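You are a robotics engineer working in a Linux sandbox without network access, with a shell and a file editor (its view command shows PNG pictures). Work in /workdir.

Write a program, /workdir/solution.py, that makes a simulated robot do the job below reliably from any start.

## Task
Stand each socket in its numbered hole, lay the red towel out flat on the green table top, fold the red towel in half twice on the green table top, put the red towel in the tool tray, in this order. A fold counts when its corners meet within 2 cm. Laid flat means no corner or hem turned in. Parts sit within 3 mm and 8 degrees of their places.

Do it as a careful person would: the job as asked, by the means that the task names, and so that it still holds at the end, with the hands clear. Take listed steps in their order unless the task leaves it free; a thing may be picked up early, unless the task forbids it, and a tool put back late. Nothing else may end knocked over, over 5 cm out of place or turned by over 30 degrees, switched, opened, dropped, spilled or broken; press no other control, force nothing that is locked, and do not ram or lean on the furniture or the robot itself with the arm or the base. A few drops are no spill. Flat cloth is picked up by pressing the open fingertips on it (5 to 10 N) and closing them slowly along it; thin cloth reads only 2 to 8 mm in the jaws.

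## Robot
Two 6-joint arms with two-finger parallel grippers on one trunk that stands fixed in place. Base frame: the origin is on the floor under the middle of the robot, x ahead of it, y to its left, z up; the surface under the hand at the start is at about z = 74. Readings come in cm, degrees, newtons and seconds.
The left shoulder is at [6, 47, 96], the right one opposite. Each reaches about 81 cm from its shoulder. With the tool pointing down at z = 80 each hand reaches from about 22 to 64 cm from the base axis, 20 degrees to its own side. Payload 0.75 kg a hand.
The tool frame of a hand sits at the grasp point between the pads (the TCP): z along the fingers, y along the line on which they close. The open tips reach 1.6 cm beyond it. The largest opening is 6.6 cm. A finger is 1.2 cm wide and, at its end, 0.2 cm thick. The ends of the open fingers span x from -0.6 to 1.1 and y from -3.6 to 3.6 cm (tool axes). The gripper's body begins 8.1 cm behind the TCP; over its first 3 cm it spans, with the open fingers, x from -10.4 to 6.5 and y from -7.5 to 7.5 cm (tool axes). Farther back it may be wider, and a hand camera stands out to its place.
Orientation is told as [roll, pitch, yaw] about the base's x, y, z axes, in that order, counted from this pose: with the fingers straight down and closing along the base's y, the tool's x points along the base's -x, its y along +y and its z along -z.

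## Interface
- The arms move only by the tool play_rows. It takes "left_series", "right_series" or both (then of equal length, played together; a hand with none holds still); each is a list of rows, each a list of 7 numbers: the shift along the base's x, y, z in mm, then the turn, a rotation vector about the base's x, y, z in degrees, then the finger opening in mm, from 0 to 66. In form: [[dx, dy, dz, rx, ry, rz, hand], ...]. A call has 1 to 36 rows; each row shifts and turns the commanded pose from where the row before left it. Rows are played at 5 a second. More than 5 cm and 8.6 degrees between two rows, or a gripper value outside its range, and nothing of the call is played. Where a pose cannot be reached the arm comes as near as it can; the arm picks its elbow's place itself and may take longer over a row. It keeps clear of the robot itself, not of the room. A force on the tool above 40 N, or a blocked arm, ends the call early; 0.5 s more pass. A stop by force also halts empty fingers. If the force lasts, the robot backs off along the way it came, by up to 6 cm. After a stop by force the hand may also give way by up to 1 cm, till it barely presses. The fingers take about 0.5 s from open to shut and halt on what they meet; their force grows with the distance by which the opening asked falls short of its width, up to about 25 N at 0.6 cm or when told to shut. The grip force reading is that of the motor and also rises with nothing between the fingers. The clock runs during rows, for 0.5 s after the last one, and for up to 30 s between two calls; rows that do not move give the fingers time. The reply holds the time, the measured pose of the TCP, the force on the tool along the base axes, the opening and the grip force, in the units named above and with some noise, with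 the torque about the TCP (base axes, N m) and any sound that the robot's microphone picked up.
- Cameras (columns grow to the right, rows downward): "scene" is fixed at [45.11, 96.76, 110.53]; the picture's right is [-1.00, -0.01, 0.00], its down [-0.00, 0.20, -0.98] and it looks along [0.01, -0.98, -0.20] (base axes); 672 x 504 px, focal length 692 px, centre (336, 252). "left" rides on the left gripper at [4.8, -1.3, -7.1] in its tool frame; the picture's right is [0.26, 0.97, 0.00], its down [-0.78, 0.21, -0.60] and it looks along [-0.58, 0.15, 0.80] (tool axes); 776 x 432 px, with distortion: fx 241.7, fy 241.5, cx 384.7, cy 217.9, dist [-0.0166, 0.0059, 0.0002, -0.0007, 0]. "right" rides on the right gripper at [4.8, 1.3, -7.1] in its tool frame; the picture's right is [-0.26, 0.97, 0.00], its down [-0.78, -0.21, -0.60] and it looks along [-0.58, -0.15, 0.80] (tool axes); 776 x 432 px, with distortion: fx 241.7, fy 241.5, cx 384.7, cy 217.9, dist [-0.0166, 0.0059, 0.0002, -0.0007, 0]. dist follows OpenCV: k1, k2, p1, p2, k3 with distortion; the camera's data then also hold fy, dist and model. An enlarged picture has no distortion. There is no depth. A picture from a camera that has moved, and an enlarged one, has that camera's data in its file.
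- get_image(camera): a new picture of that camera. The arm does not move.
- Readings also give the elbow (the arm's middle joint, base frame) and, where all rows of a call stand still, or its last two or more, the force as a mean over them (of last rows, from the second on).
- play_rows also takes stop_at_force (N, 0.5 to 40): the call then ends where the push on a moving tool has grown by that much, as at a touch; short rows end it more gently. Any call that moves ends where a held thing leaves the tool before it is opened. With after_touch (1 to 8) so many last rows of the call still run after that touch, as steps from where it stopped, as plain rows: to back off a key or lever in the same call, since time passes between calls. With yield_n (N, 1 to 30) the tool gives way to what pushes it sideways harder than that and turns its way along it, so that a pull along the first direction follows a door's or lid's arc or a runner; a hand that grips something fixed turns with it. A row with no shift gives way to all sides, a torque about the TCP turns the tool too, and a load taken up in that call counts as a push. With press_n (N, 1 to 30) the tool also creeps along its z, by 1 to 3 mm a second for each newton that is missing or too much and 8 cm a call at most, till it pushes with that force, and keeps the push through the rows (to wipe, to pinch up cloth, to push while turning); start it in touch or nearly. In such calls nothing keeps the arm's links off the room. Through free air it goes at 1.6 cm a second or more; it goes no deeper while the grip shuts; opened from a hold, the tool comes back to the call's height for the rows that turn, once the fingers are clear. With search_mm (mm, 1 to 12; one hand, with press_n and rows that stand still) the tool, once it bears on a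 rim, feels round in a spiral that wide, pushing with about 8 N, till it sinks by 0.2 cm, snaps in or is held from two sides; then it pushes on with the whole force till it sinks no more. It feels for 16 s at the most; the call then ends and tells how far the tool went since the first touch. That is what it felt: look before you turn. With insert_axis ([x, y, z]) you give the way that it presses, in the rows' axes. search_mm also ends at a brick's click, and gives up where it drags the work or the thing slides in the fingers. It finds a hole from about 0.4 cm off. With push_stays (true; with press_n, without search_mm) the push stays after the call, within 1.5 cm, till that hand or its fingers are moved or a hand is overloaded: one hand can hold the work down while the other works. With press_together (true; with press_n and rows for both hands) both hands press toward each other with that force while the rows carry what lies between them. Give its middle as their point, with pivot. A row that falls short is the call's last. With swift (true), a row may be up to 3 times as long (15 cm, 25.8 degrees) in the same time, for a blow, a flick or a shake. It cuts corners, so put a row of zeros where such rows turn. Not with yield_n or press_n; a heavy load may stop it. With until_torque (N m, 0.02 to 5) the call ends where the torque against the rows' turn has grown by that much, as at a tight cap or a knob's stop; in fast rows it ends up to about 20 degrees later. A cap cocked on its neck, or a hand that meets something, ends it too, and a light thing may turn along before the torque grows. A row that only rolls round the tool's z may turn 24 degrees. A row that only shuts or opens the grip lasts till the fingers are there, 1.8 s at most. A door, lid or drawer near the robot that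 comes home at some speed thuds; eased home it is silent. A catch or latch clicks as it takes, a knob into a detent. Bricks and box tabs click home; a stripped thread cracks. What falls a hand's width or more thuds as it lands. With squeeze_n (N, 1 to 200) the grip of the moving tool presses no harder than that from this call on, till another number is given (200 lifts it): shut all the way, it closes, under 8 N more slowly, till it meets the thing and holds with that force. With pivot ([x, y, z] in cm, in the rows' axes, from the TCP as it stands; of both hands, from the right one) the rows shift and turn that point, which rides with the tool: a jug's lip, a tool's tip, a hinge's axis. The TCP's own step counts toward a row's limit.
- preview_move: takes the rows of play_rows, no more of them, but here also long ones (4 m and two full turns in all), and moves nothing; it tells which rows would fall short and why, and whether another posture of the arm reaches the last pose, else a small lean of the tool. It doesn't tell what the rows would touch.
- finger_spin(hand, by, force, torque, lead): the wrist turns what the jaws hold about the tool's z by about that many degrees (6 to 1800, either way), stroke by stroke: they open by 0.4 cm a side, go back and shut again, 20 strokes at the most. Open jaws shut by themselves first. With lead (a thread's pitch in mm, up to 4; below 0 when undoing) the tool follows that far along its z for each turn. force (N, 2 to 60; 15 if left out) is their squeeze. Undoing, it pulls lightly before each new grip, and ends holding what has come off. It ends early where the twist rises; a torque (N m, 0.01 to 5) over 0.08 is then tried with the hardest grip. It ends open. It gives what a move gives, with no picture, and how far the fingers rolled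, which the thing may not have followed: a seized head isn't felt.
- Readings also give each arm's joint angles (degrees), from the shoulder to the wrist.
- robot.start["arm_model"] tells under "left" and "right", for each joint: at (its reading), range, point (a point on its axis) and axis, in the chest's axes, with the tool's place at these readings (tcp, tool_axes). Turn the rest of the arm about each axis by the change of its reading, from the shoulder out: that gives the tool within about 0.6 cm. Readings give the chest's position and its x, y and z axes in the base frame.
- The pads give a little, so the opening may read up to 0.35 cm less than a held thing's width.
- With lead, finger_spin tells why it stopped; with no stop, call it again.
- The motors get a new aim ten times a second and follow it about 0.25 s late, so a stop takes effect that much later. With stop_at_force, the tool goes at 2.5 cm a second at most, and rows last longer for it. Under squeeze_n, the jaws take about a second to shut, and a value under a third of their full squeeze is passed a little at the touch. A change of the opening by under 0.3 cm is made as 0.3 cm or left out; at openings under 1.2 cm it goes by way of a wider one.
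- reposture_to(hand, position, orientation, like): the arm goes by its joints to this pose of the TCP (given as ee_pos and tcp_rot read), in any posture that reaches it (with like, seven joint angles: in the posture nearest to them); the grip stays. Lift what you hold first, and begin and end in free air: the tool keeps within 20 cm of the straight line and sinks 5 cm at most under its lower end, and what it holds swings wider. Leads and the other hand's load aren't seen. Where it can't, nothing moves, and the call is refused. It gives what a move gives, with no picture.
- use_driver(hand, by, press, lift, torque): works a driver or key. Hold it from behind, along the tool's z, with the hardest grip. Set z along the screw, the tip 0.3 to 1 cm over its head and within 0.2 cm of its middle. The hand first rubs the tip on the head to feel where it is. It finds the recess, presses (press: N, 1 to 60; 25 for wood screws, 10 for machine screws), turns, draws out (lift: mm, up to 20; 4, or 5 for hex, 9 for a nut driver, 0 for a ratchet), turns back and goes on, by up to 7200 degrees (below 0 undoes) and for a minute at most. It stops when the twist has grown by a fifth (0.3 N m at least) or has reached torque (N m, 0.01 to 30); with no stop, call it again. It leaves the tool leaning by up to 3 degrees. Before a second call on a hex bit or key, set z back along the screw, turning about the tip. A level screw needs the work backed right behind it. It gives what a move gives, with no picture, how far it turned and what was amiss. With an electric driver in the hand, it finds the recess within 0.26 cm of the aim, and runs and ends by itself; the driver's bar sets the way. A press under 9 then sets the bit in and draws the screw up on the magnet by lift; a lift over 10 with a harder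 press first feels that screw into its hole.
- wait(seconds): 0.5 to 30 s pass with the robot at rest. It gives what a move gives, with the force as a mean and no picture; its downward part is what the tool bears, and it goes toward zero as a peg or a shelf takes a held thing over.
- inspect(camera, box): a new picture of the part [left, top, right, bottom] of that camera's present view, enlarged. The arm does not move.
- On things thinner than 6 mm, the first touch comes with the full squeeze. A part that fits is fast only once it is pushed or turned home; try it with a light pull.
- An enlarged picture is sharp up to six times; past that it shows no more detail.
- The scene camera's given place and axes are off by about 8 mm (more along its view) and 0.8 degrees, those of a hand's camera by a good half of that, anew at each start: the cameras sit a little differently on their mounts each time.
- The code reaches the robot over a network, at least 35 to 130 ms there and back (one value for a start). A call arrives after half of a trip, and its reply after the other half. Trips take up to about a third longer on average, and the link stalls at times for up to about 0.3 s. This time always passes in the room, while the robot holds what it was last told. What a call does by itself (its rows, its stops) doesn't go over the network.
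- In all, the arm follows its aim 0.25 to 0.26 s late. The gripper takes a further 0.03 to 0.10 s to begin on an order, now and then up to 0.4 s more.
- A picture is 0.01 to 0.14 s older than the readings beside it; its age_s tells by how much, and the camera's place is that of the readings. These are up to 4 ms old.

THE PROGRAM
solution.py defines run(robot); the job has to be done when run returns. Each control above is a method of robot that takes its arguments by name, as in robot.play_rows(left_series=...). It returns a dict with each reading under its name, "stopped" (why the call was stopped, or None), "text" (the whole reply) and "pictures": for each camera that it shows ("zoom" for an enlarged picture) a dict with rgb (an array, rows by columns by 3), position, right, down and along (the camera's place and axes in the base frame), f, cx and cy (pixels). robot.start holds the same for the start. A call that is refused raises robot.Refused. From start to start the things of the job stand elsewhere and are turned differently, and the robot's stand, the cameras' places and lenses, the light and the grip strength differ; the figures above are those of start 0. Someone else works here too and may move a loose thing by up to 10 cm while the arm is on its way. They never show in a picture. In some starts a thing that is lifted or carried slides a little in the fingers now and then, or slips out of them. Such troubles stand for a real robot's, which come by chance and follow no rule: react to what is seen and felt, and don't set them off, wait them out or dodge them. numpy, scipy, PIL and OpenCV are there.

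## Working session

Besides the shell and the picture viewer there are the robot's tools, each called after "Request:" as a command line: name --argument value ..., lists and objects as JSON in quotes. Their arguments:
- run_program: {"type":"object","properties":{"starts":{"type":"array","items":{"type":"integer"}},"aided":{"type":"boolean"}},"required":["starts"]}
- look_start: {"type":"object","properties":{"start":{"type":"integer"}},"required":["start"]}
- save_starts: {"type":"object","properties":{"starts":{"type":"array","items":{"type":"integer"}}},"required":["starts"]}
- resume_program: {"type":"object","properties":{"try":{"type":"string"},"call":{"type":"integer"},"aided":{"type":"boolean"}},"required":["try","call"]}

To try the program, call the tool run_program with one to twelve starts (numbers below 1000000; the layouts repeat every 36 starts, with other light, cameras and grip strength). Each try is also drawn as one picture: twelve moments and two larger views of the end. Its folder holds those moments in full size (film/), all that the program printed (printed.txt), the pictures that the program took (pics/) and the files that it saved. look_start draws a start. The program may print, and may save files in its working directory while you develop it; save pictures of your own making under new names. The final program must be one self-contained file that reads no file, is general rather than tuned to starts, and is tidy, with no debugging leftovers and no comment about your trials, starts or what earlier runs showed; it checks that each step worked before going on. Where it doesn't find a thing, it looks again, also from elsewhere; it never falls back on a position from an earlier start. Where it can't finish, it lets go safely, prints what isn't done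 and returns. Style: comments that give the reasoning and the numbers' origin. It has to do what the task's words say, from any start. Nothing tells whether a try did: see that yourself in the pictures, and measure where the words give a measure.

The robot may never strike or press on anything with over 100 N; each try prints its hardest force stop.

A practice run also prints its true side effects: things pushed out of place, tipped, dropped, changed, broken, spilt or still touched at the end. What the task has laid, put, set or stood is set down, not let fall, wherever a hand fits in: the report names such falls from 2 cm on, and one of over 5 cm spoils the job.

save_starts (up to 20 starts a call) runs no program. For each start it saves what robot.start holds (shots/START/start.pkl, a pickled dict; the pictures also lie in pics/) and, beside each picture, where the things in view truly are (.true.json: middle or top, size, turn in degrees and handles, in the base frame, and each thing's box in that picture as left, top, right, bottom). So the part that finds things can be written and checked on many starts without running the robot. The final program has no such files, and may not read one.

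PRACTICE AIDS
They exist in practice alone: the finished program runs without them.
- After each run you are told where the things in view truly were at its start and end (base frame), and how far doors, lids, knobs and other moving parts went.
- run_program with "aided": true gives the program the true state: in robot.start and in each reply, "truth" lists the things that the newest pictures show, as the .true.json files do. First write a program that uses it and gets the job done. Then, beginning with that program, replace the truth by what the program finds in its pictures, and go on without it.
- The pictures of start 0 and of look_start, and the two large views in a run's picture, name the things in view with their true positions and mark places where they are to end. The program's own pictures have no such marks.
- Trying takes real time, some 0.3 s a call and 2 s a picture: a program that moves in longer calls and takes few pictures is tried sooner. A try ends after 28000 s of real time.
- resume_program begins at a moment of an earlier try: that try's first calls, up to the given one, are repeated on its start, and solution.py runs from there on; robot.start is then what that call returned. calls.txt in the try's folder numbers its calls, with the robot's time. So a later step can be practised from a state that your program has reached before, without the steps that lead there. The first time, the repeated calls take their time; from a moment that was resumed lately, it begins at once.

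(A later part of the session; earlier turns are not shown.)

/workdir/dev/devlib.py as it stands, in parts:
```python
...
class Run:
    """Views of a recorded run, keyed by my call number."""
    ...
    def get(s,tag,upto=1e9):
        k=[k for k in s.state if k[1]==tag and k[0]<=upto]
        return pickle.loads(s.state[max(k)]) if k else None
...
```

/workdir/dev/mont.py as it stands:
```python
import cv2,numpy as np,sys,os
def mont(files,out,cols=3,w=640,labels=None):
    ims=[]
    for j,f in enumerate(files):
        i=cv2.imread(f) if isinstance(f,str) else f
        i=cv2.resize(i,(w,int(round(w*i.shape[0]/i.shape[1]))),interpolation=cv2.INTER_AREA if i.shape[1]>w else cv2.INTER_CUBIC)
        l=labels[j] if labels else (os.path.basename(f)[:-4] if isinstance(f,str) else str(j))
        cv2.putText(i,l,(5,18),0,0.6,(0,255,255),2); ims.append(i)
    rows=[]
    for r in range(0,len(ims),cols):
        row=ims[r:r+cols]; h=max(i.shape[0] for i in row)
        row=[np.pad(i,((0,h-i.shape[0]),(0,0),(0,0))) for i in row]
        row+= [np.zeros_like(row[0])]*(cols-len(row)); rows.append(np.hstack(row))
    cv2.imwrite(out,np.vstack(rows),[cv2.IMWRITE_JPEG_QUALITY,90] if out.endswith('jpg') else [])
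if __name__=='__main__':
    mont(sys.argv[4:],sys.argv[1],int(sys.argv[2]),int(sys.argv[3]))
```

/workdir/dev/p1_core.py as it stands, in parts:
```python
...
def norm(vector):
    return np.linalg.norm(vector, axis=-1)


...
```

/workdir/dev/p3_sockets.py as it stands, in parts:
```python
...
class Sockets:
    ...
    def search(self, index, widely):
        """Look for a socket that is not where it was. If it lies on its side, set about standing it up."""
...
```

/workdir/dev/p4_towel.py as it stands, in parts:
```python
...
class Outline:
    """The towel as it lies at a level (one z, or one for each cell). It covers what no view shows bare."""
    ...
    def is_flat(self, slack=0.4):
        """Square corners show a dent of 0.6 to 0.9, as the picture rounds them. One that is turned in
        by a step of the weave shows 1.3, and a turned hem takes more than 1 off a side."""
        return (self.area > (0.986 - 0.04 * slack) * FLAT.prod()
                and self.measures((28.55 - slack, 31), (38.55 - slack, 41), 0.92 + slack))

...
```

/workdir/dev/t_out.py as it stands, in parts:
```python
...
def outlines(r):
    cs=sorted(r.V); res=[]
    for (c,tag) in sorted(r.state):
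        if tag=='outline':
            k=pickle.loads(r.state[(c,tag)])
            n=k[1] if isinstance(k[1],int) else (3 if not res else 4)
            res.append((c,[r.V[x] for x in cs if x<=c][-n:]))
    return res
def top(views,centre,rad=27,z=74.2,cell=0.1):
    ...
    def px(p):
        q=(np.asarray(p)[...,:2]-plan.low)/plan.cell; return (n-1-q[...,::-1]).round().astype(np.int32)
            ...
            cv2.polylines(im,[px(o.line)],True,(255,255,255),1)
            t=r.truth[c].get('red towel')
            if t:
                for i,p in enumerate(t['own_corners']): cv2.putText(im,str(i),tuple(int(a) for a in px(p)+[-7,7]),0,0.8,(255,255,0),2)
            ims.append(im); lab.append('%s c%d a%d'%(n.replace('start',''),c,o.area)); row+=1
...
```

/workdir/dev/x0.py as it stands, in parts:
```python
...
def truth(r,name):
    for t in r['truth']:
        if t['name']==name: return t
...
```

View /workdir/v/a.jpg

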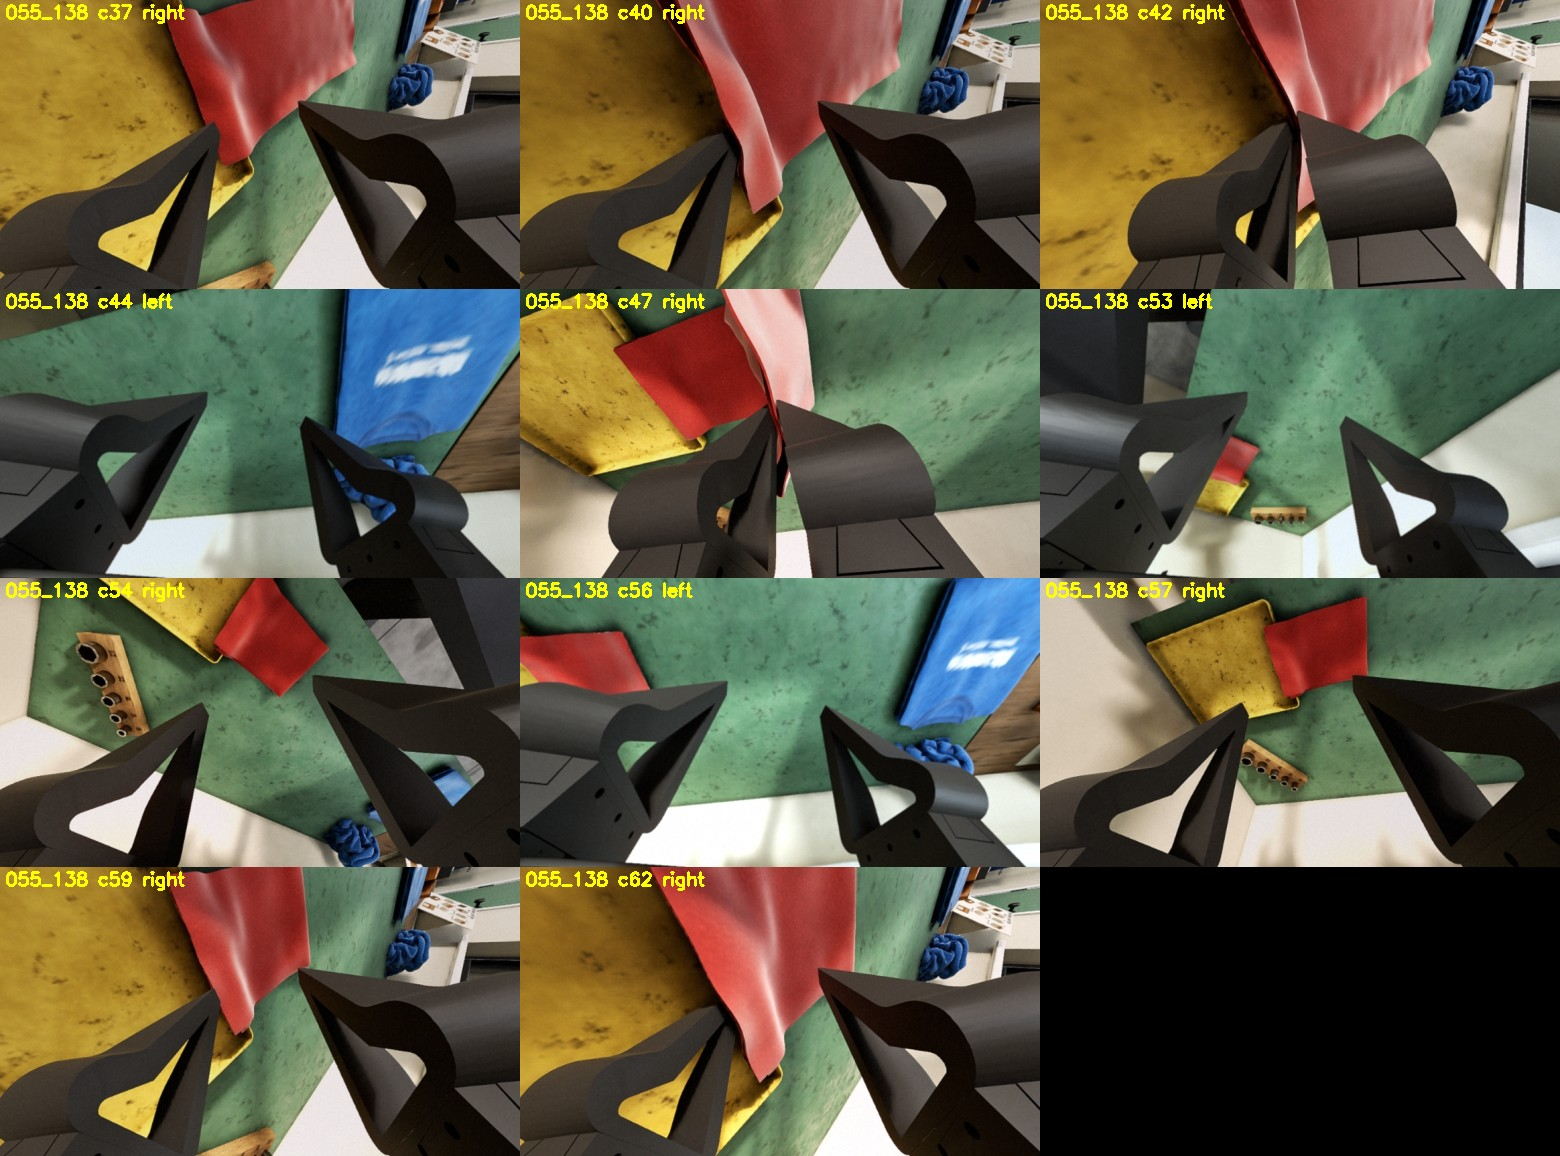

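```bash
cd /workdir/dev
cat t_seq.py | head -40; python3 t_seq.py '050_*' | cut -c1-900
```

```text
import sys,re,glob,os
for a in sys.argv[1:]:
  for p in sorted(glob.glob('/workdir/runs/'+a), key=lambda p:int(p.split('start')[1])):
    out=[]
    for l in open(p+'/notes.txt'):
        t=l.split('] ',1)[-1].strip(); c=re.match(r'\[c(\d+)',l)
        if t.startswith('MODE'): out.append('M'+t[5:8])
        elif t.startswith('OUTLINE'): out.append('a'+t.split()[2]+('' if t.endswith('None') else '/f'+t[-1])+'|')
        elif t.startswith('CHOSEN'):
            m=re.findall(r'\] -?[\d.]+ (\w+)',t); out.append('c%s:'%c.group(1)+''.join(x[0] for x in m))
        elif t.startswith('spread'): out.append('out' if 'True' in t else 'in')
        elif t.startswith('pinch ('):
            v=[float(x) for x in re.findall(r', ([\d.]+), [\d.]+\)',t.split('[')[0])]
            if min(v)<0.1: out.append('MISS')
        elif 'left the tool' in t: out.append('SLIP')
        elif t.startswith('STOPPED'): out.append('STOP')
        elif t.startswith('KEY') and (not out or out[-1]!='key'): out.append('key')
        elif t.startswith('eased'): out.append('s'+t.split()[2][:2])
        elif t.startswith('FLAT'): out.append('FLAT@'+re.search(r' t(\d+)',l).group(1))
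        elif t.startswith('DRAG'): out.append('c%s:DRAG'%c.group(1)+t.split()[-1][0])
        elif t.startswith(('FOLD','STOW','TRAIL','HOVER','PEEL','BITE')): out.append(t[:22])
        elif t.startswith('HALVES'): out.append(re.sub(r'\s+',' ',t))
        elif t.startswith('MEET'): out.append(re.sub(r'\s+',' ',t.split(' z ')[0]))
        elif 'Traceback' in t: out.append('CRASH')
    print(os.path.basename(p),' '.join(out))
050_start144 a377| c170:DRAGN a684| c183:12 out s39 a1113| c210:03 in s40 a1148/f0| c238:03 in s42 a1109| c266:12 out s40 a1129| c293:03 in s40 a1154/f0| c321:12 out s39 a1156/f0| FLAT@546 FOLD1 True a592/f1| MEET fold1 a [-0.5 -0.3] [-0.6 -0.7] b [ -0.1 -39. ] [ -0.2 -39.4] max 39.71 FOLD2 True [42.98 27.  BITE 3.30 tip [42.87 2 a581/f1| MEET fold2 a [-0.4 -0.2] [-1. 0.1] b [ -1.6 -39.1] [ -2.2 -38.8] max 39.13 FOLD2 True [43.25 30.6 a582/f1| MEET fold2 a [-0.5 -0.2] [-0.7 2. ] b [ -0.9 -38.7] [ -1.1 -36.5] max 38.71 FOLD2 True [42.76 32.3 BITE 1.70 tip [42.59 3 a296/f2| MEET fold2 a [-0.4 -0.2] [-1.2 -1.5] b [-0.4 0.5] [-1.2 -0.8] max 1.92 STOW True [42.77 -7.92 STOP a291/f2| MEET trial a [-0.5 -0.3] [-0.8 -0.3] b [-0.8 1.9] [-1.1 1.9] max 2.26 STOW True [43.09 -9.59 a289/f2| MEET trial a [ 0.8 -0.4] [-1.2 -0.8] b [0. 2.1] [-2. 1.7] max 2.62 STOW True [ 43.83 -12. a313| MEET trial a [ 
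050_start145 a315| c185:DRAGN a354| c198:23 out s25 a752| c226:30 in s40 a1031| c255:12 out s36 a1069| c283:03 in s38 a1063| c310:03 in s38 a1122/f0| c338:12 MISS a1111| c358:12 out s39 a1128/f0| c386:03 in s41 a1121/f0| c416:12 out s41 a1097|
050_start146 a335| c134:DRAGN a452| c147:23 out s33 a808| c175:12 in s31 a759| c204:3N out s34 a876| c233:21 in s40 a1117| c260:01 in s29 a1067| c288:12 in s39 a1136| c317:30 MISS a1111| c336:21 in s39 a1141/f0| c363:30 out s39 a1131|
050_start147 a374| c164:DRAGN a435| c177:23 out s32 a1112| c204:12 in s40 a1074| c232:30 out s41 a1113| c261:21 in s39 a1147/f0| c289:30 out s40 a1095| c316:12 in s41 a1134/f0| c344:01 in s29 a1062| c372:23 out s31 a1151|
050_start148 a304| MISS a378| a364| c163:DRAGN a645| c176:23 out s35 a1078| c206:30 in s36 a929| c233:12 out s38 a1156/f0| FLAT@403 FOLD1 True a582/f1| MEET fold1 a [-0.5 0.5] [-0.6 -0.2] b [ -1. -39.] [ -1.1 -39.7] max 39.72 FOLD2 True [37.22 26.8 BITE 3.43 tip [37.14 2 a572/f1| MEET fold2 a [-0.5 0.5] [-0.7 0. ] b [ -3.5 -38.8] [ -3.7 -39.3] max 39.47 FOLD2 True [37.78 30.7 BITE 3.25 tip [37.51 3 a579/f1| MEET fold2 a [-0.5 0.6] [-0.9 0.1] b [ -3. -38.9] [ -3.4 -39.4] max 39.58 FOLD2 True [37.43 34.7 a580/f1| MEET fold2 a [-0.4 0.6] [-1. 0.2] b [ -2.9 -38.7] [ -3.5 -39.1] max 39.38 FOLD2 True [38.03 35.2 BITE 3.14 tip [37.74 3 a579/f1| MEET fold2 a [-0.5 0.5] [-0.1 0.6] b [ -3.4 -39.1] [ -3. -39.] max 39.71 FOLD2 True [38.01 39.1 BITE 3.42 tip [37.86 3 a577/f1| MEET fold2 a [-0.5 0.6] [-0.3 0.3] b [ -2.7 -39.1] [ -2.5 -39.4] max 39.76
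050_start149 a370| c145:DRAGN a476| c158:23 out s29 a931| c184:12 in s38 a1107| c212:N0 out s36 a1135| c240:21 in s39 a1136| c267:01 in s32 a984| c296:2N out s28 a1041| c332:DRAGN a1015| c345:10 in s30 a969| c381:DRAGN a999|
050_start150 SLIP a308| c190:23 out s34 STOP a851| c222:10 in s30 a823| c249:23 out s30 a1125| c276:30 in s40 a1138/f0| c305:12 out s40 a1148/f0| FLAT@510 FOLD1 True a586/f1| MEET fold1 a [-0.4 0.2] [-0.7 -0.4] b [ -0.1 -38.9] [ -0.4 -39.5] max 39.50 FOLD2 True [36.7  26.7 BITE 2.88 tip [36.31 2 a583/f1| MEET fold2 a [-0.2 0.3] [-1. 0.1] b [ -0.8 -38.9] [ -1.6 -39.1] max 39.20 FOLD2 True [36.42 30.6 BITE 3.26 tip [36.35 3 a579/f1| MEET fold2 a [-0.2 0.2] [-0.4 0. ] b [ -1.3 -39. ] [ -1.5 -39.2] max 39.23 FOLD2 True [36.4  34.1 BITE 2.11 tip [36.22 3 a294/f2| MEET fold2 a [-0.3 0.2] [-0.6 -0.3] b [-0.3 0.9] [-0.6 0.4] max 1.08 STOW True [35.63 -4.62 a295/f2| MEET trial a [-0.7 0. ] [ 0.2 -0.3] b [0.1 0.9] [1. 0.6] max 1.20 STOW True [36.1 -6.8]  a288/f2| MEET trial a [-0.5 -0.1] [ 0.2 -0.5] b [0.3 0.4] [1. 0.] max 1.00 STOW True [ 35.18 -10. a331| MEET trial a [-0.2 -0.3] [ 0. -0.1] b [1.
050_start151 a311| c157:DRAGN a301| c178:DRAGN a384| c191:23 out s39 a518| c224:02 in s41 a631| c267:DRAGN a629| c280:12 out s39 a476| c310:12 out s37 a489| c346:DRAGN a496| c367:DRAGN a457| c380:12 out s39 a474|
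050_start152 a332| c171:23 in s25 a621| c199:1N out s30 a826| c227:N3 in s34 a935| c255:2N out s39 a933| c284:3N in s36 a1007| c312:32 in s32 a1029| c341:30 in s40 a1133/f0| c370:21 out s40 a1124/f0| c397:30 in s40 a1130/f0|
050_start153 a311| c126:23 out s23 a945| c154:10 in s30 a1052| c182:30 in s38 a1144/f0| c210:12 out s40 a1148/f0| FLAT@367 FOLD1 True a583/f1| MEET fold1 a [-0.6 0.1] [-0.3 -0.5] b [ -0.3 -39. ] [ 0. -39.6] max 39.60 FOLD2 True [37.32 26.9 a568| MEET fold2 a [-0.5 0. ] [0.4 0.4] b [ -1.8 -39. ] [ -0.9 -38.6] max 39.04 FOLD2 True [36.9  28.6 BITE 1.15 tip [36.59 2 a300| MEET fold2 a [-0.4 0. ] [-0.5 -0.7] b [-2.7 1.7] [-2.8 1. ] max 3.35 STOW True [38.05 -9.98 a298| MEET trial a [-0.2 -0.2] [ 0.2 -0.6] b [-2.7 2.3] [-2.3 1.9] max 3.55 STOW True [ 37.85 -12. STOP a297| MEET trial a [ 0.2 -0.3] [0.2 0.1] b [-2. 2.3] [-2. 2.7] max 3.41 STOW True [ 37.89 -15. a296/f2| MEET trial a [ 0.4 -0.5] [0.7 0.2] b [-1.9 2.1] [-1.6 2.8] max 3.47 STOW True [ 37.8  -18. a296/f2| MEET stow a [ 0.7 -0.3] [0.4 0.6] b [-1.2 1.8] [-1.5 2.7] max 3.09 STOW True [ 38.26 -22. a300| MEET stow a [ 0.5 -0.3] [0. 0.6]
050_start154 a328| c137:DRAGN a499| c150:2N out s27 a921| c178:3N in s38 a1106| c207:12 out s39 a1138/f0| c235:01 in s30 a990| c263:N3 in s39 a1084| c292:12 out s39 a1151/f0| FLAT@499 FOLD1 True a586/f1| MEET fold1 a [-0.3 0. ] [ 0. -0.2] b [ -0.9 -39.2] [ -0.6 -39.4] max 39.41 FOLD2 True [37.53 26.9 BITE 3.38 tip [37.4  2 a579/f1| MEET fold2 a [-0.3 0. ] [-0.7 -0.1] b [ -2.1 -39.1] [ -2.5 -39.2] max 39.30 FOLD2 True [37.82 30.6 BITE 3.00 tip [37.74 3 a582/f1| MEET fold2 a [-0.3 0.1] [-0.2 -0.1] b [ -2.6 -39.1] [ -2.5 -39.3] max 39.38 FOLD2 True [37.88 34.4 STOP BITE 1.63 tip [37.77 3 a294| MEET fold2 a [-0.3 0.1] [-1.3 -1.1] b [-1.4 0.6] [-2.4 -0.6] max 2.75 STOW True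 [37.01 -5.13 a293/f2| MEET trial a [ 0.5 -0.4] [ 0.1 -0.3] b [0.5 0.6] [0.1 0.7] max 1.00 STOW True [ 37.95 -10. a293/f2| MEET trial a [ 1.7 -0.1] [ 0.3 -0.4] b [1.4 1.5] [0. 1.2] max 2.05 STOW True [ 40.05 -15. a302| MEET
050_start155 a347| c166:DRAGN a395| c179:23 out s33 a1114| c209:30 in s38 a1135/f0| c237:12 out s40 a1140/f0| FLAT@386 FOLD1 True a584/f1| MEET fold1 a [-0.4 -0.3] [-0.6 -0.5] b [ -0.5 -39.2] [ -0.7 -39.4] max 39.72 FOLD2 True [37.19 26.7 STOP BITE 3.22 tip [36.91 2 a579/f1| MEET fold2 a [-0.4 -0.3] [-1.9 0. ] b [ -2.1 -39.1] [ -3.6 -38.8] max 39.30 FOLD2 True [37.76 30.4 BITE 2.98 tip [37.48 3 a581/f1| MEET fold2 a [-0.4 -0.2] [-1.5 0. ] b [ -2.3 -39.1] [ -3.4 -38.9] max 39.28 FOLD2 True [37.49 34.4 STOP BITE 1.67 tip [37.31 3 a287| MEET fold2 a [-0.4 -0.1] [ 1.7 -1.4] b [-4.8 -2.7] [-2.7 -4. ] max 5.51 STOW True [36.02 -4.05 a294/f2| MEET trial a [ 0. -0.4] [-0.6 -4.5] b [-1.1 2.6] [-1.7 -1.5] max 4.54 STOW True [35.97 -6.9  a293/f2| MEET trial a [ 0. -0.4] [-0.4 -5.1] b [-0.9 2.7] [-1.3 -2. ] max 5.12 STOW True [35.69 -9.18 a291/f2| MEET trial a [ 0.1 -0.4] [-0.2 -4.3] b [-0.7 2.7] [-
```

```bash
cd /workdir/dev && cat > t_end.py <<'E'
# near-flat outlines of runs, with the lay that led to them
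from t_out import *
import re
ims=[];lab=[]; lo=float(os.environ.get('LO',1090)); hi=float(os.environ.get('HI',2000))
for a in sys.argv[2:]:
  for p in sorted(glob.glob('/workdir/runs/'+a)):
    n=os.path.basename(p); L=open(p+'/notes.txt').read().splitlines(); sel={}; way=''
    for l in L:
        t=l.split('] ',1)[-1]
        if t.startswith('spread'): way='out' if 'True' in t else 'in'
        if t.startswith('CHOSEN'): hem=''.join(x[0] for x in re.findall(r'\] -?[\d.]+ (\w+)',t)); way='miss'
        if t.startswith('OUTLINE') and lo<int(t.split()[2])<hi: sel[int(re.match(r'\[c(\d+)',l).group(1))]=hem+way
    if not sel: continue
    r=Run(n)
    for c,views in outlines(r):
        if c not in sel: continue
        o=Outline(views); im,px=top(views,o.middle,23,cell=23/200)
        for i,q in enumerate(r.truth[c]['red towel']['own_corners']):
            z=q[2]; q=tuple(int(a) for a in px(q)); cv2.circle(im,q,2,(255,255,0),-1); cv2.putText(im,str(i),(q[0]+4,q[1]+7),0,0.6,(255,255,0),2)
        im=im[30:-30].copy(); cv2.putText(im,'%.1f %.1f %.1f %.1f d%.1f'%(*o.depths,*o.widths,o.dent),(60,170),0,0.6,(255,255,255),2)
        ims.append(im); lab.append('%s %s a%d %s'%(n[-3:],sel[c],o.area,'F' if o.is_flat(0) else 'f' if o.is_flat() else ''))
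cols=int(sys.argv[1]); mont(ims,'/workdir/v/a.jpg',cols,1800//cols,lab); print(len(ims))
E
python3 t_end.py 6 '050_start14*' '050_start152'
```

```text
29
```

View /workdir/v/a.jpg

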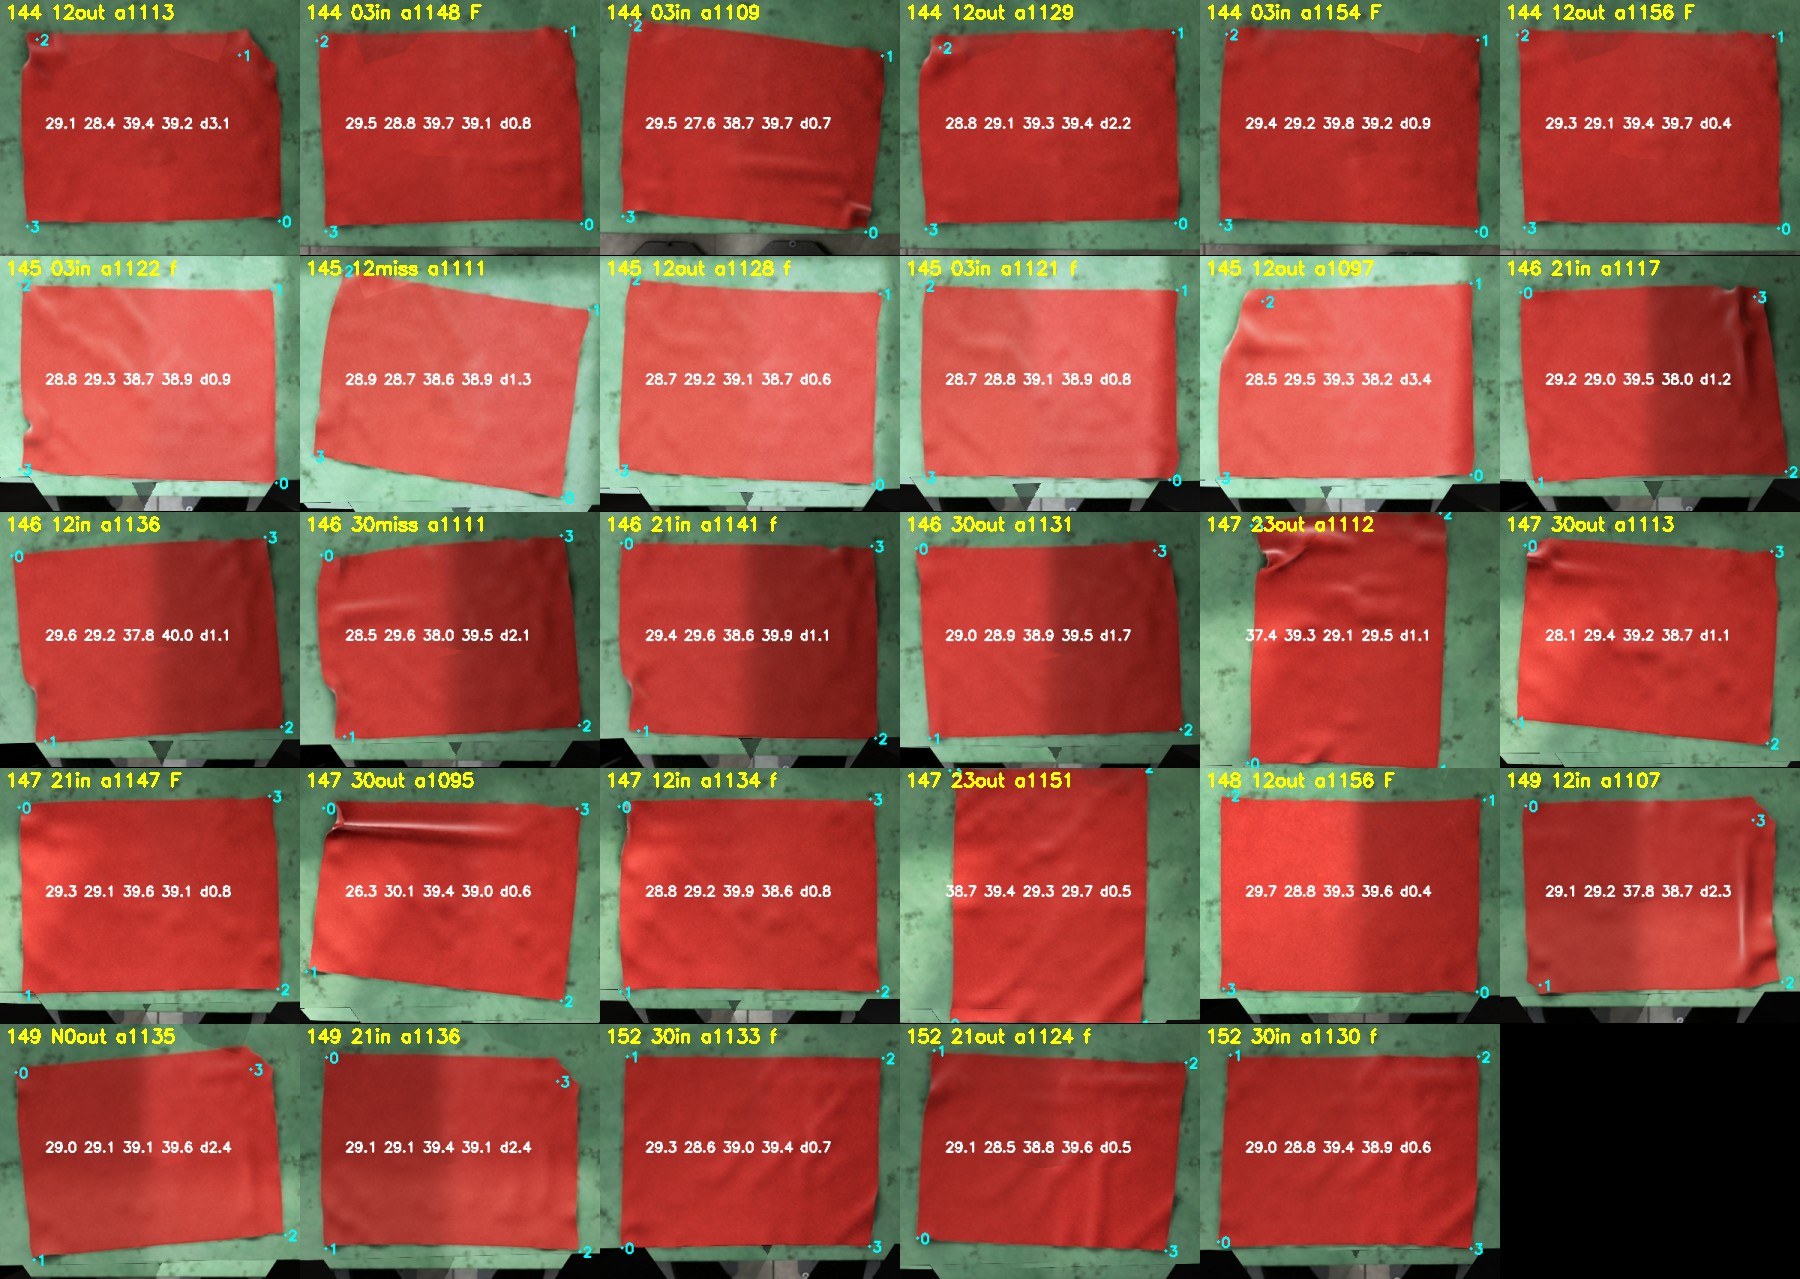

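```bash
cd /workdir/dev && cat > t_end2.py <<'E'
import re,glob,os,numpy as np,sys
rows=[]
for p in sorted(glob.glob('/workdir/runs/0[2-5]*_start*')):
    n=os.path.basename(p)
    if int(n[:3]) not in (28,36,42,50,56,57,58): continue
    L=open(p+'/notes.txt').read().splitlines(); way=''; pend=None
    for i,l in enumerate(L):
        t=l.split('] ',1)[-1]
        if t.startswith('spread'): way='out' if 'True' in t else 'in'
        if t.startswith('CHOSEN'): way='miss'
        if t.startswith('OUTLINE') and int(t.split()[2])>1090:
            v=[float(x) for x in re.findall(r'-?\d+\.?\d*',t)]; s=L[i+1].split('] ',1)[1]
            c=np.array(eval(s[s.index('[['):s.index(']]')+2])); top=float(s.split()[1]); lo=float(s.split()[-1])
            sides=np.linalg.norm(c[:,:2]-np.roll(c[:,:2],-1,0),axis=1)
            nxt=[x for x in L[i+2:i+22] if 'MEET fold1' in x]; f1=''
            if nxt and 'FLAT' in L[i+2]:
                w=[float(x) for x in re.findall(r'-?\d+\.?\d*',nxt[0].split(' a ')[1])[:4]]; f1='f1 %.1f'%max(np.hypot(*w[:2]),np.hypot(*w[2:]))
            if v[3]<35: rows.append((n[:3]+n[9:],way,v[0],min(v[3:5]),min(v[5:7]),v[7],lo,top-74,c[:,2].max()-74,min(sides[[0,2]]),min(sides[[1,3]]),f1))
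for r in sorted(rows,key=lambda r:-r[2]):
    if r[5]<1.75 and r[2]>=1110: print('%s %-4s a%d %.1f %.1f d%.2f | open %.2f top %.1f cz %.1f %.1f %.1f %s'%r)
E
python3 t_end2.py
```

```text
036122 out  a1163 29.3 39.2 d0.54 | open 1.00 top 0.9 cz 0.4 29.3 39.2 f1 0.7
036125 out  a1162 29.3 39.5 d0.32 | open 1.00 top 0.5 cz 0.3 29.5 39.0 f1 0.6
036126 out  a1159 29.3 39.2 d0.57 | open 1.00 top 0.9 cz 0.4 29.0 38.8 f1 0.6
036128 in   a1159 29.3 39.4 d0.67 | open 1.00 top 0.9 cz 0.1 29.3 38.8 f1 0.9
028110 out  a1158 29.2 39.5 d0.51 | open 1.00 top 0.8 cz 0.6 29.3 38.8 f1 0.9
036127 out  a1157 29.2 39.3 d0.46 | open 0.99 top 1.0 cz 0.3 29.2 38.8 f1 0.6
036129 out  a1157 29.2 39.4 d0.95 | open 1.00 top 2.0 cz 2.0 29.0 38.1 f1 1.2
036121 out  a1156 29.3 39.4 d0.67 | open 1.00 top 1.1 cz 0.6 28.7 38.8 f1 0.7
050144 out  a1156 29.1 39.4 d0.43 | open 1.00 top 0.8 cz 0.3 29.4 38.9 f1 0.9
050148 out  a1156 28.9 39.3 d0.40 | open 1.00 top 1.0 cz 1.0 29.4 38.9 f1 0.7
042141 in   a1155 29.0 39.2 d0.73 | open 0.98 top 0.7 cz 0.4 29.3 38.6 
050144 in   a1154 29.2 39.2 d0.86 | open 0.99 top 0.8 cz 0.4 29.2 38.5 
028114 in   a1153 29.1 39.3 d0.37 | open 0.98 top 0.8 cz 0.6 29.1 39.0 
042140 in   a1151 29.2 39.0 d0.51 | open 0.99 top 0.8 cz 0.5 29.3 38.6 f1 0.6
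042141 in   a1151 29.3 39.0 d0.27 | open 0.99 top 0.8 cz 0.5 29.3 38.9 f1 0.7
050154 out  a1151 29.1 39.1 d0.60 | open 0.99 top 1.1 cz 0.4 29.0 39.3 f1 0.3
028112 out  a1150 29.1 39.0 d0.46 | open 1.00 top 0.7 cz 0.2 29.3 38.8 f1 0.8
036129 out  a1150 29.1 39.3 d0.91 | open 1.00 top 0.7 cz 0.2 29.2 38.6 f1 0.9
042143 out  a1150 28.9 39.2 d0.49 | open 0.98 top 0.6 cz 0.5 29.2 38.7 f1 0.7
028109 out  a1149 29.2 39.0 d0.64 | open 1.00 top 1.0 cz 0.4 29.5 39.0 f1 0.8
028108 out  a1148 29.1 39.3 d0.87 | open 0.99 top 0.9 cz 0.4 29.0 39.0 f1 0.9
028113 out  a1148 29.1 39.1 d0.65 | open 0.99 top 1.0 cz 0.3 28.6 39.1 f1 0.6
036123 out  a1148 29.3 39.3 d0.46 | open 0.99 top 0.8 cz 0.5 28.9 38.6 f1 0.7
036128 out  a1148 28.8 39.6 d1.10 | open 1.00 top 1.0 cz 0.1 29.2 38.5 
042135 out  a1148 29.1 39.3 d0.59 | open 1.00 top 0.9 cz 0.3 29.0 39.0 f1 0.9
042138 out  a1148 29.0 39.2 d0.81 | open 0.99 top 1.3 cz 1.2 28.9 38.8 f1 0.7
050144 in   a1148 28.8 39.1 d0.78 | open 0.99 top 1.3 cz 0.4 29.3 38.2 
050150 out  a1148 29.1 39.2 d0.44 | open 0.98 top 0.8 cz 0.8 29.4 38.6 f1 0.8
050153 out  a1148 29.2 39.1 d0.36 | open 1.00 top 0.7 cz 0.5 29.4 39.0 f1 0.6
036128 in   a1147 28.9 39.2 d1.04 | open 0.99 top 1.0 cz 0.1 28.9 38.5 
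036130 in   a1147 29.2 39.3 d0.51 | open 0.98 top 0.6 cz 0.4 29.6 38.8 
050147 in   a1147 29.1 39.1 d0.79 | open 0.99 top 1.0 cz 0.6 28.7 38.4 
028117 out  a1146 29.0 39.2 d0.94 | open 0.98 top 1.0 cz 0.4 27.8 37.5 f1 0.5
036121 in   a1146 29.1 39.0 d1.52 | open 0.98 top 0.6 cz 0.6 27.7 37.3 
028117 in   a1145 29.3 38.7 d1.42 | open 0.99 top 1.0 cz 0.5 27.9 36.7 
050153 in   a1144 29.0 39.1 d1.11 | open 0.99 top 0.7 cz 0.5 27.3 37.5 
036131 out  a1143 29.0 38.9 d0.76 | open 0.99 top 1.1 cz 1.1 28.8 38.2 f1 0.8
042134 out  a1143 29.0 39.3 d0.67 | open 0.99 top 0.6 cz 0.4 29.2 38.9 f1 0.9
036124 in   a1142 29.1 39.1 d0.65 | open 0.97 top 0.9 cz 0.6 28.8 38.4 
036120 in   a1141 29.0 39.1 d0.54 | open 0.98 top 1.0 cz 0.9 28.6 38.8 
042135 in   a1141 29.0 39.1 d0.62 | open 0.97 top 0.7 cz 0.3 29.2 38.2 
042140 miss a1141 29.1 38.6 d0.56 | open 0.99 top 0.7 cz 0.5 29.4 38.7 
042141 in   a1141 28.9 38.7 d0.38 | open 0.98 top 1.0 cz 0.7 29.0 38.6 
042142 out  a1141 29.1 39.0 d0.55 | open 1.00 top 0.8 cz 0.1 29.2 38.6 f1 0.8
050146 in   a1141 29.4 38.6 d1.09 | open 0.97 top 1.6 cz 0.2 28.9 36.3 
036125 in   a1140 29.0 39.0 d0.48 | open 0.99 top 0.8 cz 0.2 29.3 38.7 
042137 out  a1140 28.9 39.1 d0.24 | open 1.00 top 0.8 cz 0.6 29.1 38.8 f1 0.8
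050155 out  a1140 28.8 39.0 d0.66 | open 0.99 top 1.2 cz 0.5 29.2 38.8 f1 0.8
028115 out  a1139 29.1 39.1 d0.63 | open 1.00 top 0.6 cz 0.5 29.2 38.8 f1 0.5
042133 in   a1139 28.7 39.3 d0.60 | open 0.97 top 0.9 cz 0.9 29.3 38.7 
042133 out  a1139 28.8 39.1 d0.75 | open 0.98 top 0.7 cz 0.6 29.4 38.8 f1 1.3
042142 in   a1139 29.0 38.9 d0.55 | open 1.00 top 0.8 cz 0.1 29.1 38.8 
028111 out  a1138 28.9 39.0 d0.80 | open 0.98 top 0.7 cz 0.6 29.0 38.7 f1 1.0
028114 out  a1138 28.9 39.0 d0.60 | open 0.98 top 0.8 cz 0.5 29.5 38.5 f1 1.4
042132 out  a1138 28.7 38.9 d0.70 | open 0.98 top 1.2 cz 1.2 29.1 38.3 f1 0.6
042141 in   a1138 28.8 38.8 d0.52 | open 0.98 top 1.1 cz 0.4 28.8 38.9 
050150 in   a1138 28.7 38.8 d1.09 | open 0.98 top 0.9 cz 0.6 28.9 38.6 
050154 out  a1138 29.1 38.9 d1.10 | open 0.98 top 1.4 cz 0.4 28.6 38.4 
036120 out  a1137 28.9 39.0 d0.69 | open 0.98 top 1.4 cz 0.6 28.6 38.9 f1 1.5
036130 out  a1137 28.8 38.8 d0.48 | open 0.98 top 1.4 cz 0.5 28.6 38.5 f1 0.7
036124 in   a1136 28.9 38.9 d0.60 | open 0.98 top 0.9 cz 0.3 28.9 38.4 f1 0.8
050146 in   a1136 29.2 37.8 d1.07 | open 0.97 top 1.5 cz 0.1 28.9 36.3 
050155 in   a1135 28.7 39.0 d0.86 | open 0.99 top 0.9 cz 0.8 29.3 38.8 
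042137 in   a1134 28.8 39.0 d0.50 | open 0.99 top 0.9 cz 0.6 29.3 38.3 
050147 in   a1134 28.8 38.6 d0.80 | open 0.99 top 1.6 cz 0.6 28.4 38.6 
036124 in   a1133 28.8 38.9 d0.69 | open 0.97 top 0.8 cz 0.4 29.2 38.5 
050152 in   a1133 28.6 39.0 d0.69 | open 0.98 top 1.2 cz 0.4 29.0 38.0 
028119 out  a1132 28.9 38.9 d0.54 | open 0.98 top 0.7 cz 0.5 29.1 38.8 f1 1.1
036130 out  a1132 28.8 38.8 d0.51 | open 0.98 top 0.8 cz 0.4 29.2 38.0 
028119 miss a1131 28.9 39.0 d0.98 | open 0.98 top 0.8 cz 0.5 29.0 38.7 
036128 out  a1131 28.3 39.0 d0.83 | open 0.98 top 0.8 cz 0.1 29.2 38.5 
050146 out  a1131 28.9 38.9 d1.66 | open 0.97 top 1.0 cz 0.1 27.7 36.6 
042140 in   a1130 28.8 38.9 d0.75 | open 0.98 top 0.7 cz 0.5 28.7 38.7 
050152 in   a1130 28.8 38.9 d0.61 | open 0.97 top 0.9 cz 0.8 28.8 38.0 
028119 miss a1129 28.9 39.1 d0.71 | open 0.99 top 0.8 cz 0.5 29.2 38.7 
042141 out  a1129 28.4 39.0 d0.52 | open 0.97 top 1.1 cz 0.5 28.8 38.7 
050145 out  a1128 28.7 38.6 d0.60 | open 0.98 top 0.7 cz 0.5 29.2 38.7 
028110 in   a1127 28.9 38.8 d1.32 | open 0.96 top 1.1 cz 0.7 27.1 36.3 
036121 in   a1127 28.5 39.0 d1.42 | open 0.98 top 1.3 cz 0.6 26.5 37.3 
036124 out  a1127 28.7 38.6 d1.07 | open 0.99 top 1.0 cz 0.6 28.4 38.5 
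042140 out  a1127 28.6 38.9 d0.84 | open 0.98 top 0.9 cz 0.5 29.1 38.1 
036122 in   a1126 28.5 38.4 d0.68 | open 0.97 top 1.5 cz 0.3 28.3 38.9 
028110 miss a1125 28.9 38.8 d1.04 | open 0.97 top 1.1 cz 0.6 27.6 35.8 
028114 out  a1125 28.9 38.8 d0.60 | open 0.97 top 1.1 cz 0.5 29.2 38.0 
028119 in   a1125 28.6 38.3 d0.88 | open 0.99 top 1.7 cz 0.2 29.0 36.4 
042133 out  a1125 28.6 39.0 d0.92 | open 0.97 top 1.2 cz 0.8 29.0 38.3 
050152 out  a1124 28.5 38.8 d0.54 | open 0.97 top 1.7 cz 0.9 28.9 38.1 
036130 in   a1123 28.9 38.9 d1.12 | open 0.98 top 0.8 cz 0.4 28.9 37.9 
042136 in   a1122 29.1 38.2 d0.77 | open 0.98 top 1.7 cz 1.1 28.2 38.6 
050145 in   a1122 28.8 38.7 d0.93 | open 0.98 top 1.6 cz 0.5 28.3 38.7 
050145 in   a1121 28.7 38.9 d0.79 | open 0.99 top 1.2 cz 0.5 29.0 37.7 
036121 in   a1119 28.8 38.4 d1.72 | open 0.96 top 1.7 cz 0.5 25.5 37.4 
042142 out  a1119 27.6 39.2 d0.86 | open 0.97 top 1.9 cz 0.1 27.2 38.9 
050146 in   a1117 29.0 38.0 d1.23 | open 0.96 top 1.9 cz 0.1 27.1 35.8 
050147 out  a1113 28.1 38.7 d1.12 | open 0.96 top 1.9 cz 0.6 27.2 37.8 
028109 in   a1111 28.9 38.3 d0.92 | open 0.96 top 1.5 cz 0.6 28.5 37.8 
042134 miss a1111 28.7 38.2 d0.84 | open 0.97 top 1.0 cz 0.1 28.5 38.1 
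050145 miss a1111 28.7 38.6 d1.30 | open 0.98 top 1.0 cz 0.5 28.8 38.5 
028111 miss a1110 28.4 38.2 d0.74 | open 0.96 top 1.3 cz 0.8 28.5 38.0 
042141 out  a1110 28.5 37.9 d0.65 | open 0.96 top 1.3 cz 0.7 28.1 38.5 
```

```bash
cd /workdir/dev && cat > t_end3.py <<'E'
import re,glob,os,numpy as np,sys
for p in sorted(p for a in sys.argv[1:] for p in glob.glob('/workdir/runs/'+a)):
    n=os.path.basename(p); L=open(p+'/notes.txt').read().splitlines(); out=[]; way=''; t0=None; done=''
    for i,l in enumerate(L):
        t=l.split('] ',1)[-1]
        if t.startswith('CHOSEN'): hem=''.join(x[0] for x in re.findall(r'\] -?[\d.]+ (\w+)',t)); way=hem+'X'
        if t.startswith('spread'): way=hem+('o' if 'True' in t else 'i')
        if t.startswith(('DRAG','TRAIL','PEEL')): way=(way if way=='P' else '')+t[0]
        if t.startswith('OUTLINE'):
            v=[float(x) for x in re.findall(r'-?\d+\.?\d*',t)]; tt=int(re.search(r' t(\d+)',l).group(1)); t0=t0 or tt
            out.append(way+':%d'%v[0]+('d%.1f'%v[7] if v[0]>1090 else '')); way=''
            if v[0]>1120 and min(v[3:5])>28.45 and min(v[5:7])>38.45 and v[7]<0.88: done='OK'; break
            if 'FLAT' in L[min(i+2,len(L)-1)]: done='old'; break
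    if t0: print(n[:3]+n[9:],done or '--',tt-t0,' '.join(out))
E
python3 t_end3.py '028_*' '036_*' '042_*' '050_*'
```

```text
028108 OK 115 :375 D:697 D:750 12o:1148d0.9
028109 OK 299 :318 3No:417 3Ni:809 NNo:903 32i:974 12i:1111d0.9 30o:1149d0.6
028110 OK 205 :340 D:495 2No:951 30i:1127d1.3 12X:1125d1.0 12o:1158d0.5
028111 OK 205 :374 D:443 23o:1086 12i:1085 30X:1110d0.7 30o:1138d0.8
028112 OK 176 :309 D:626 23o:1054 30i:1127d2.4 12o:1150d0.5
028113 OK 119 :371 D:570 D:596 12o:1148d0.7
028114 OK 221 :303 23o:981 12X:970 12X:972 12X:972 30i:1044 12o:1138d0.6
028115 OK 188 :312 D:364 23o:734 30i:1025 12o:1139d0.6
028117 old 253 :313 23o:944 10i:1041 12i:1145d1.4 21i:1009 30o:1146d0.9
028119 OK 188 :342 D:425 23o:1043 10X:1068 12i:1125d0.9 30X:1129d0.7
036120 OK 135 :319 D:614 23o:921 12i:1141d0.5
036121 OK 462 :423 D:421 2No:951 12i:1119d1.7 30o:1152d1.8 21i:1160d1.8 D:1106d1.9 30o:1049 21i:1127d1.4 21i:1146d1.5 30o:1156d0.7
036122 OK 203 :355 D:566 D:612 12o:954 03i:1126d0.7 12o:1163d0.5
036123 OK 215 :323 D:339 23o:556 03X:570 03i:1017 12o:1148d0.5
036124 OK 218 :310 D:351 N3i:475 D:471 1No:1099d0.8 03i:1133d0.7
036125 OK 164 :320 :359 :359 D:610 N3o:810 30i:1140d0.5
036126 OK 118 :369 D:744 D:772 12o:1159d0.6
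036127 OK 154 :281 13o:419 03i:1082 12o:1157d0.5
036128 OK 318 :395 D:571 23o:877 N2i:1084 30o:1131d0.8 21i:1147d1.0 30o:1148d1.1 21i:1159d0.7
036129 old 117 :349 D:655 D:737 12o:1150d0.9
036130 OK 230 :376 D:471 23o:991 10i:1036 12i:1123d1.1 30o:1132d0.5
036131 OK 110 :339 D:645 D:795 12o:1143d0.8
042132 OK 205 :327 D:426 N3o:708 3Ni:779 D:997 12o:1138d0.7
042133 OK 283 :322 :438 :431 D:505 23o:937 30X:960 30i:1133d2.4 12o:1125d0.9 03i:1139d0.6
042134 OK 277 :278 D:429 D:584 PT:421 N2o:844 03i:1099d0.8 12X:1111d0.8 12o:1143d0.7
042135 OK 231 :294 D:303 PT:639 N3i:932 12o:1098d1.8 03i:1141d0.6
042136 -- 756 :321 D:278 1No:322 12i:322 PT:325 N3i:378 PT:341 0No:511 PT:425 PT:446 0No:447 D:476 0No:469 0Ni:428 03o:913 12i:1109d0.8 12i:1122d0.8
042137 OK 228 :384 D:416 23o:952 1Ni:1023 30o:1081 12i:1134d0.5
042138 OK 111 :330 D:687 D:821 12o:1148d0.8
042139 -- 747 :330 D:601 D:803 2Ni:358 10X:362 10X:389 21o:694 23o:642 PT:556 N3i:431 N3o:508 N3i:687 N2o:731 D:875 03i:888 D:947 D:969 03i:1113d3.6 03i:1110d3.8
042140 OK 130 :318 D:529 23o:1055 12i:1130d0.8
042141 OK 159 :335 D:693 D:722 12o:1031 03i:1155d0.7
042142 OK 158 :343 D:618 D:760 12o:1093d3.3 03i:1139d0.6
042143 OK 120 :367 D:754 D:781 12o:1150d0.5
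050144 OK 132 :377 D:684 12o:1113d3.1 03i:1148d0.8
050145 OK 350 :315 D:354 23o:752 30i:1031 12o:1069 03i:1063 03i:1122d0.9 12X:1111d1.3 12o:1128d0.6
050146 -- 443 :335 D:452 23o:808 12i:759 3No:876 21i:1117d1.2 01i:1067 12i:1136d1.1 30X:1111d2.1 21i:1141d1.1 30o:1131d1.7
050147 OK 234 :374 D:435 23o:1112d1.1 12i:1074 30o:1113d1.1 21i:1147d0.8
050148 OK 222 :304 :378 :364 D:645 23o:1078 30i:929 12o:1156d0.4
050149 -- 452 :370 D:476 23o:931 12i:1107d2.3 N0o:1135d2.4 21i:1136d2.4 01i:984 2No:1041 D:1015 10i:969 D:999
050150 OK 247 :308 23o:851 10i:823 23o:1125d1.2 30i:1138d1.1 12o:1148d0.4
050151 -- 437 :311 D:301 D:384 23o:518 02i:631 D:629 12o:476 12o:489 D:496 D:457 12o:474
050152 OK 347 :332 23i:621 1No:826 N3i:935 2No:933 3Ni:1007 32i:1029 30i:1133d0.7
050153 OK 201 :311 23o:945 10i:1052 30i:1144d1.1 12o:1148d0.4
050154 OK 332 :328 D:499 2No:921 3Ni:1106d1.7 12o:1138d1.1 01i:990 N3i:1084 12o:1151d0.6
050155 OK 134 :347 D:395 23o:1114d0.7 30i:1135d0.9
```

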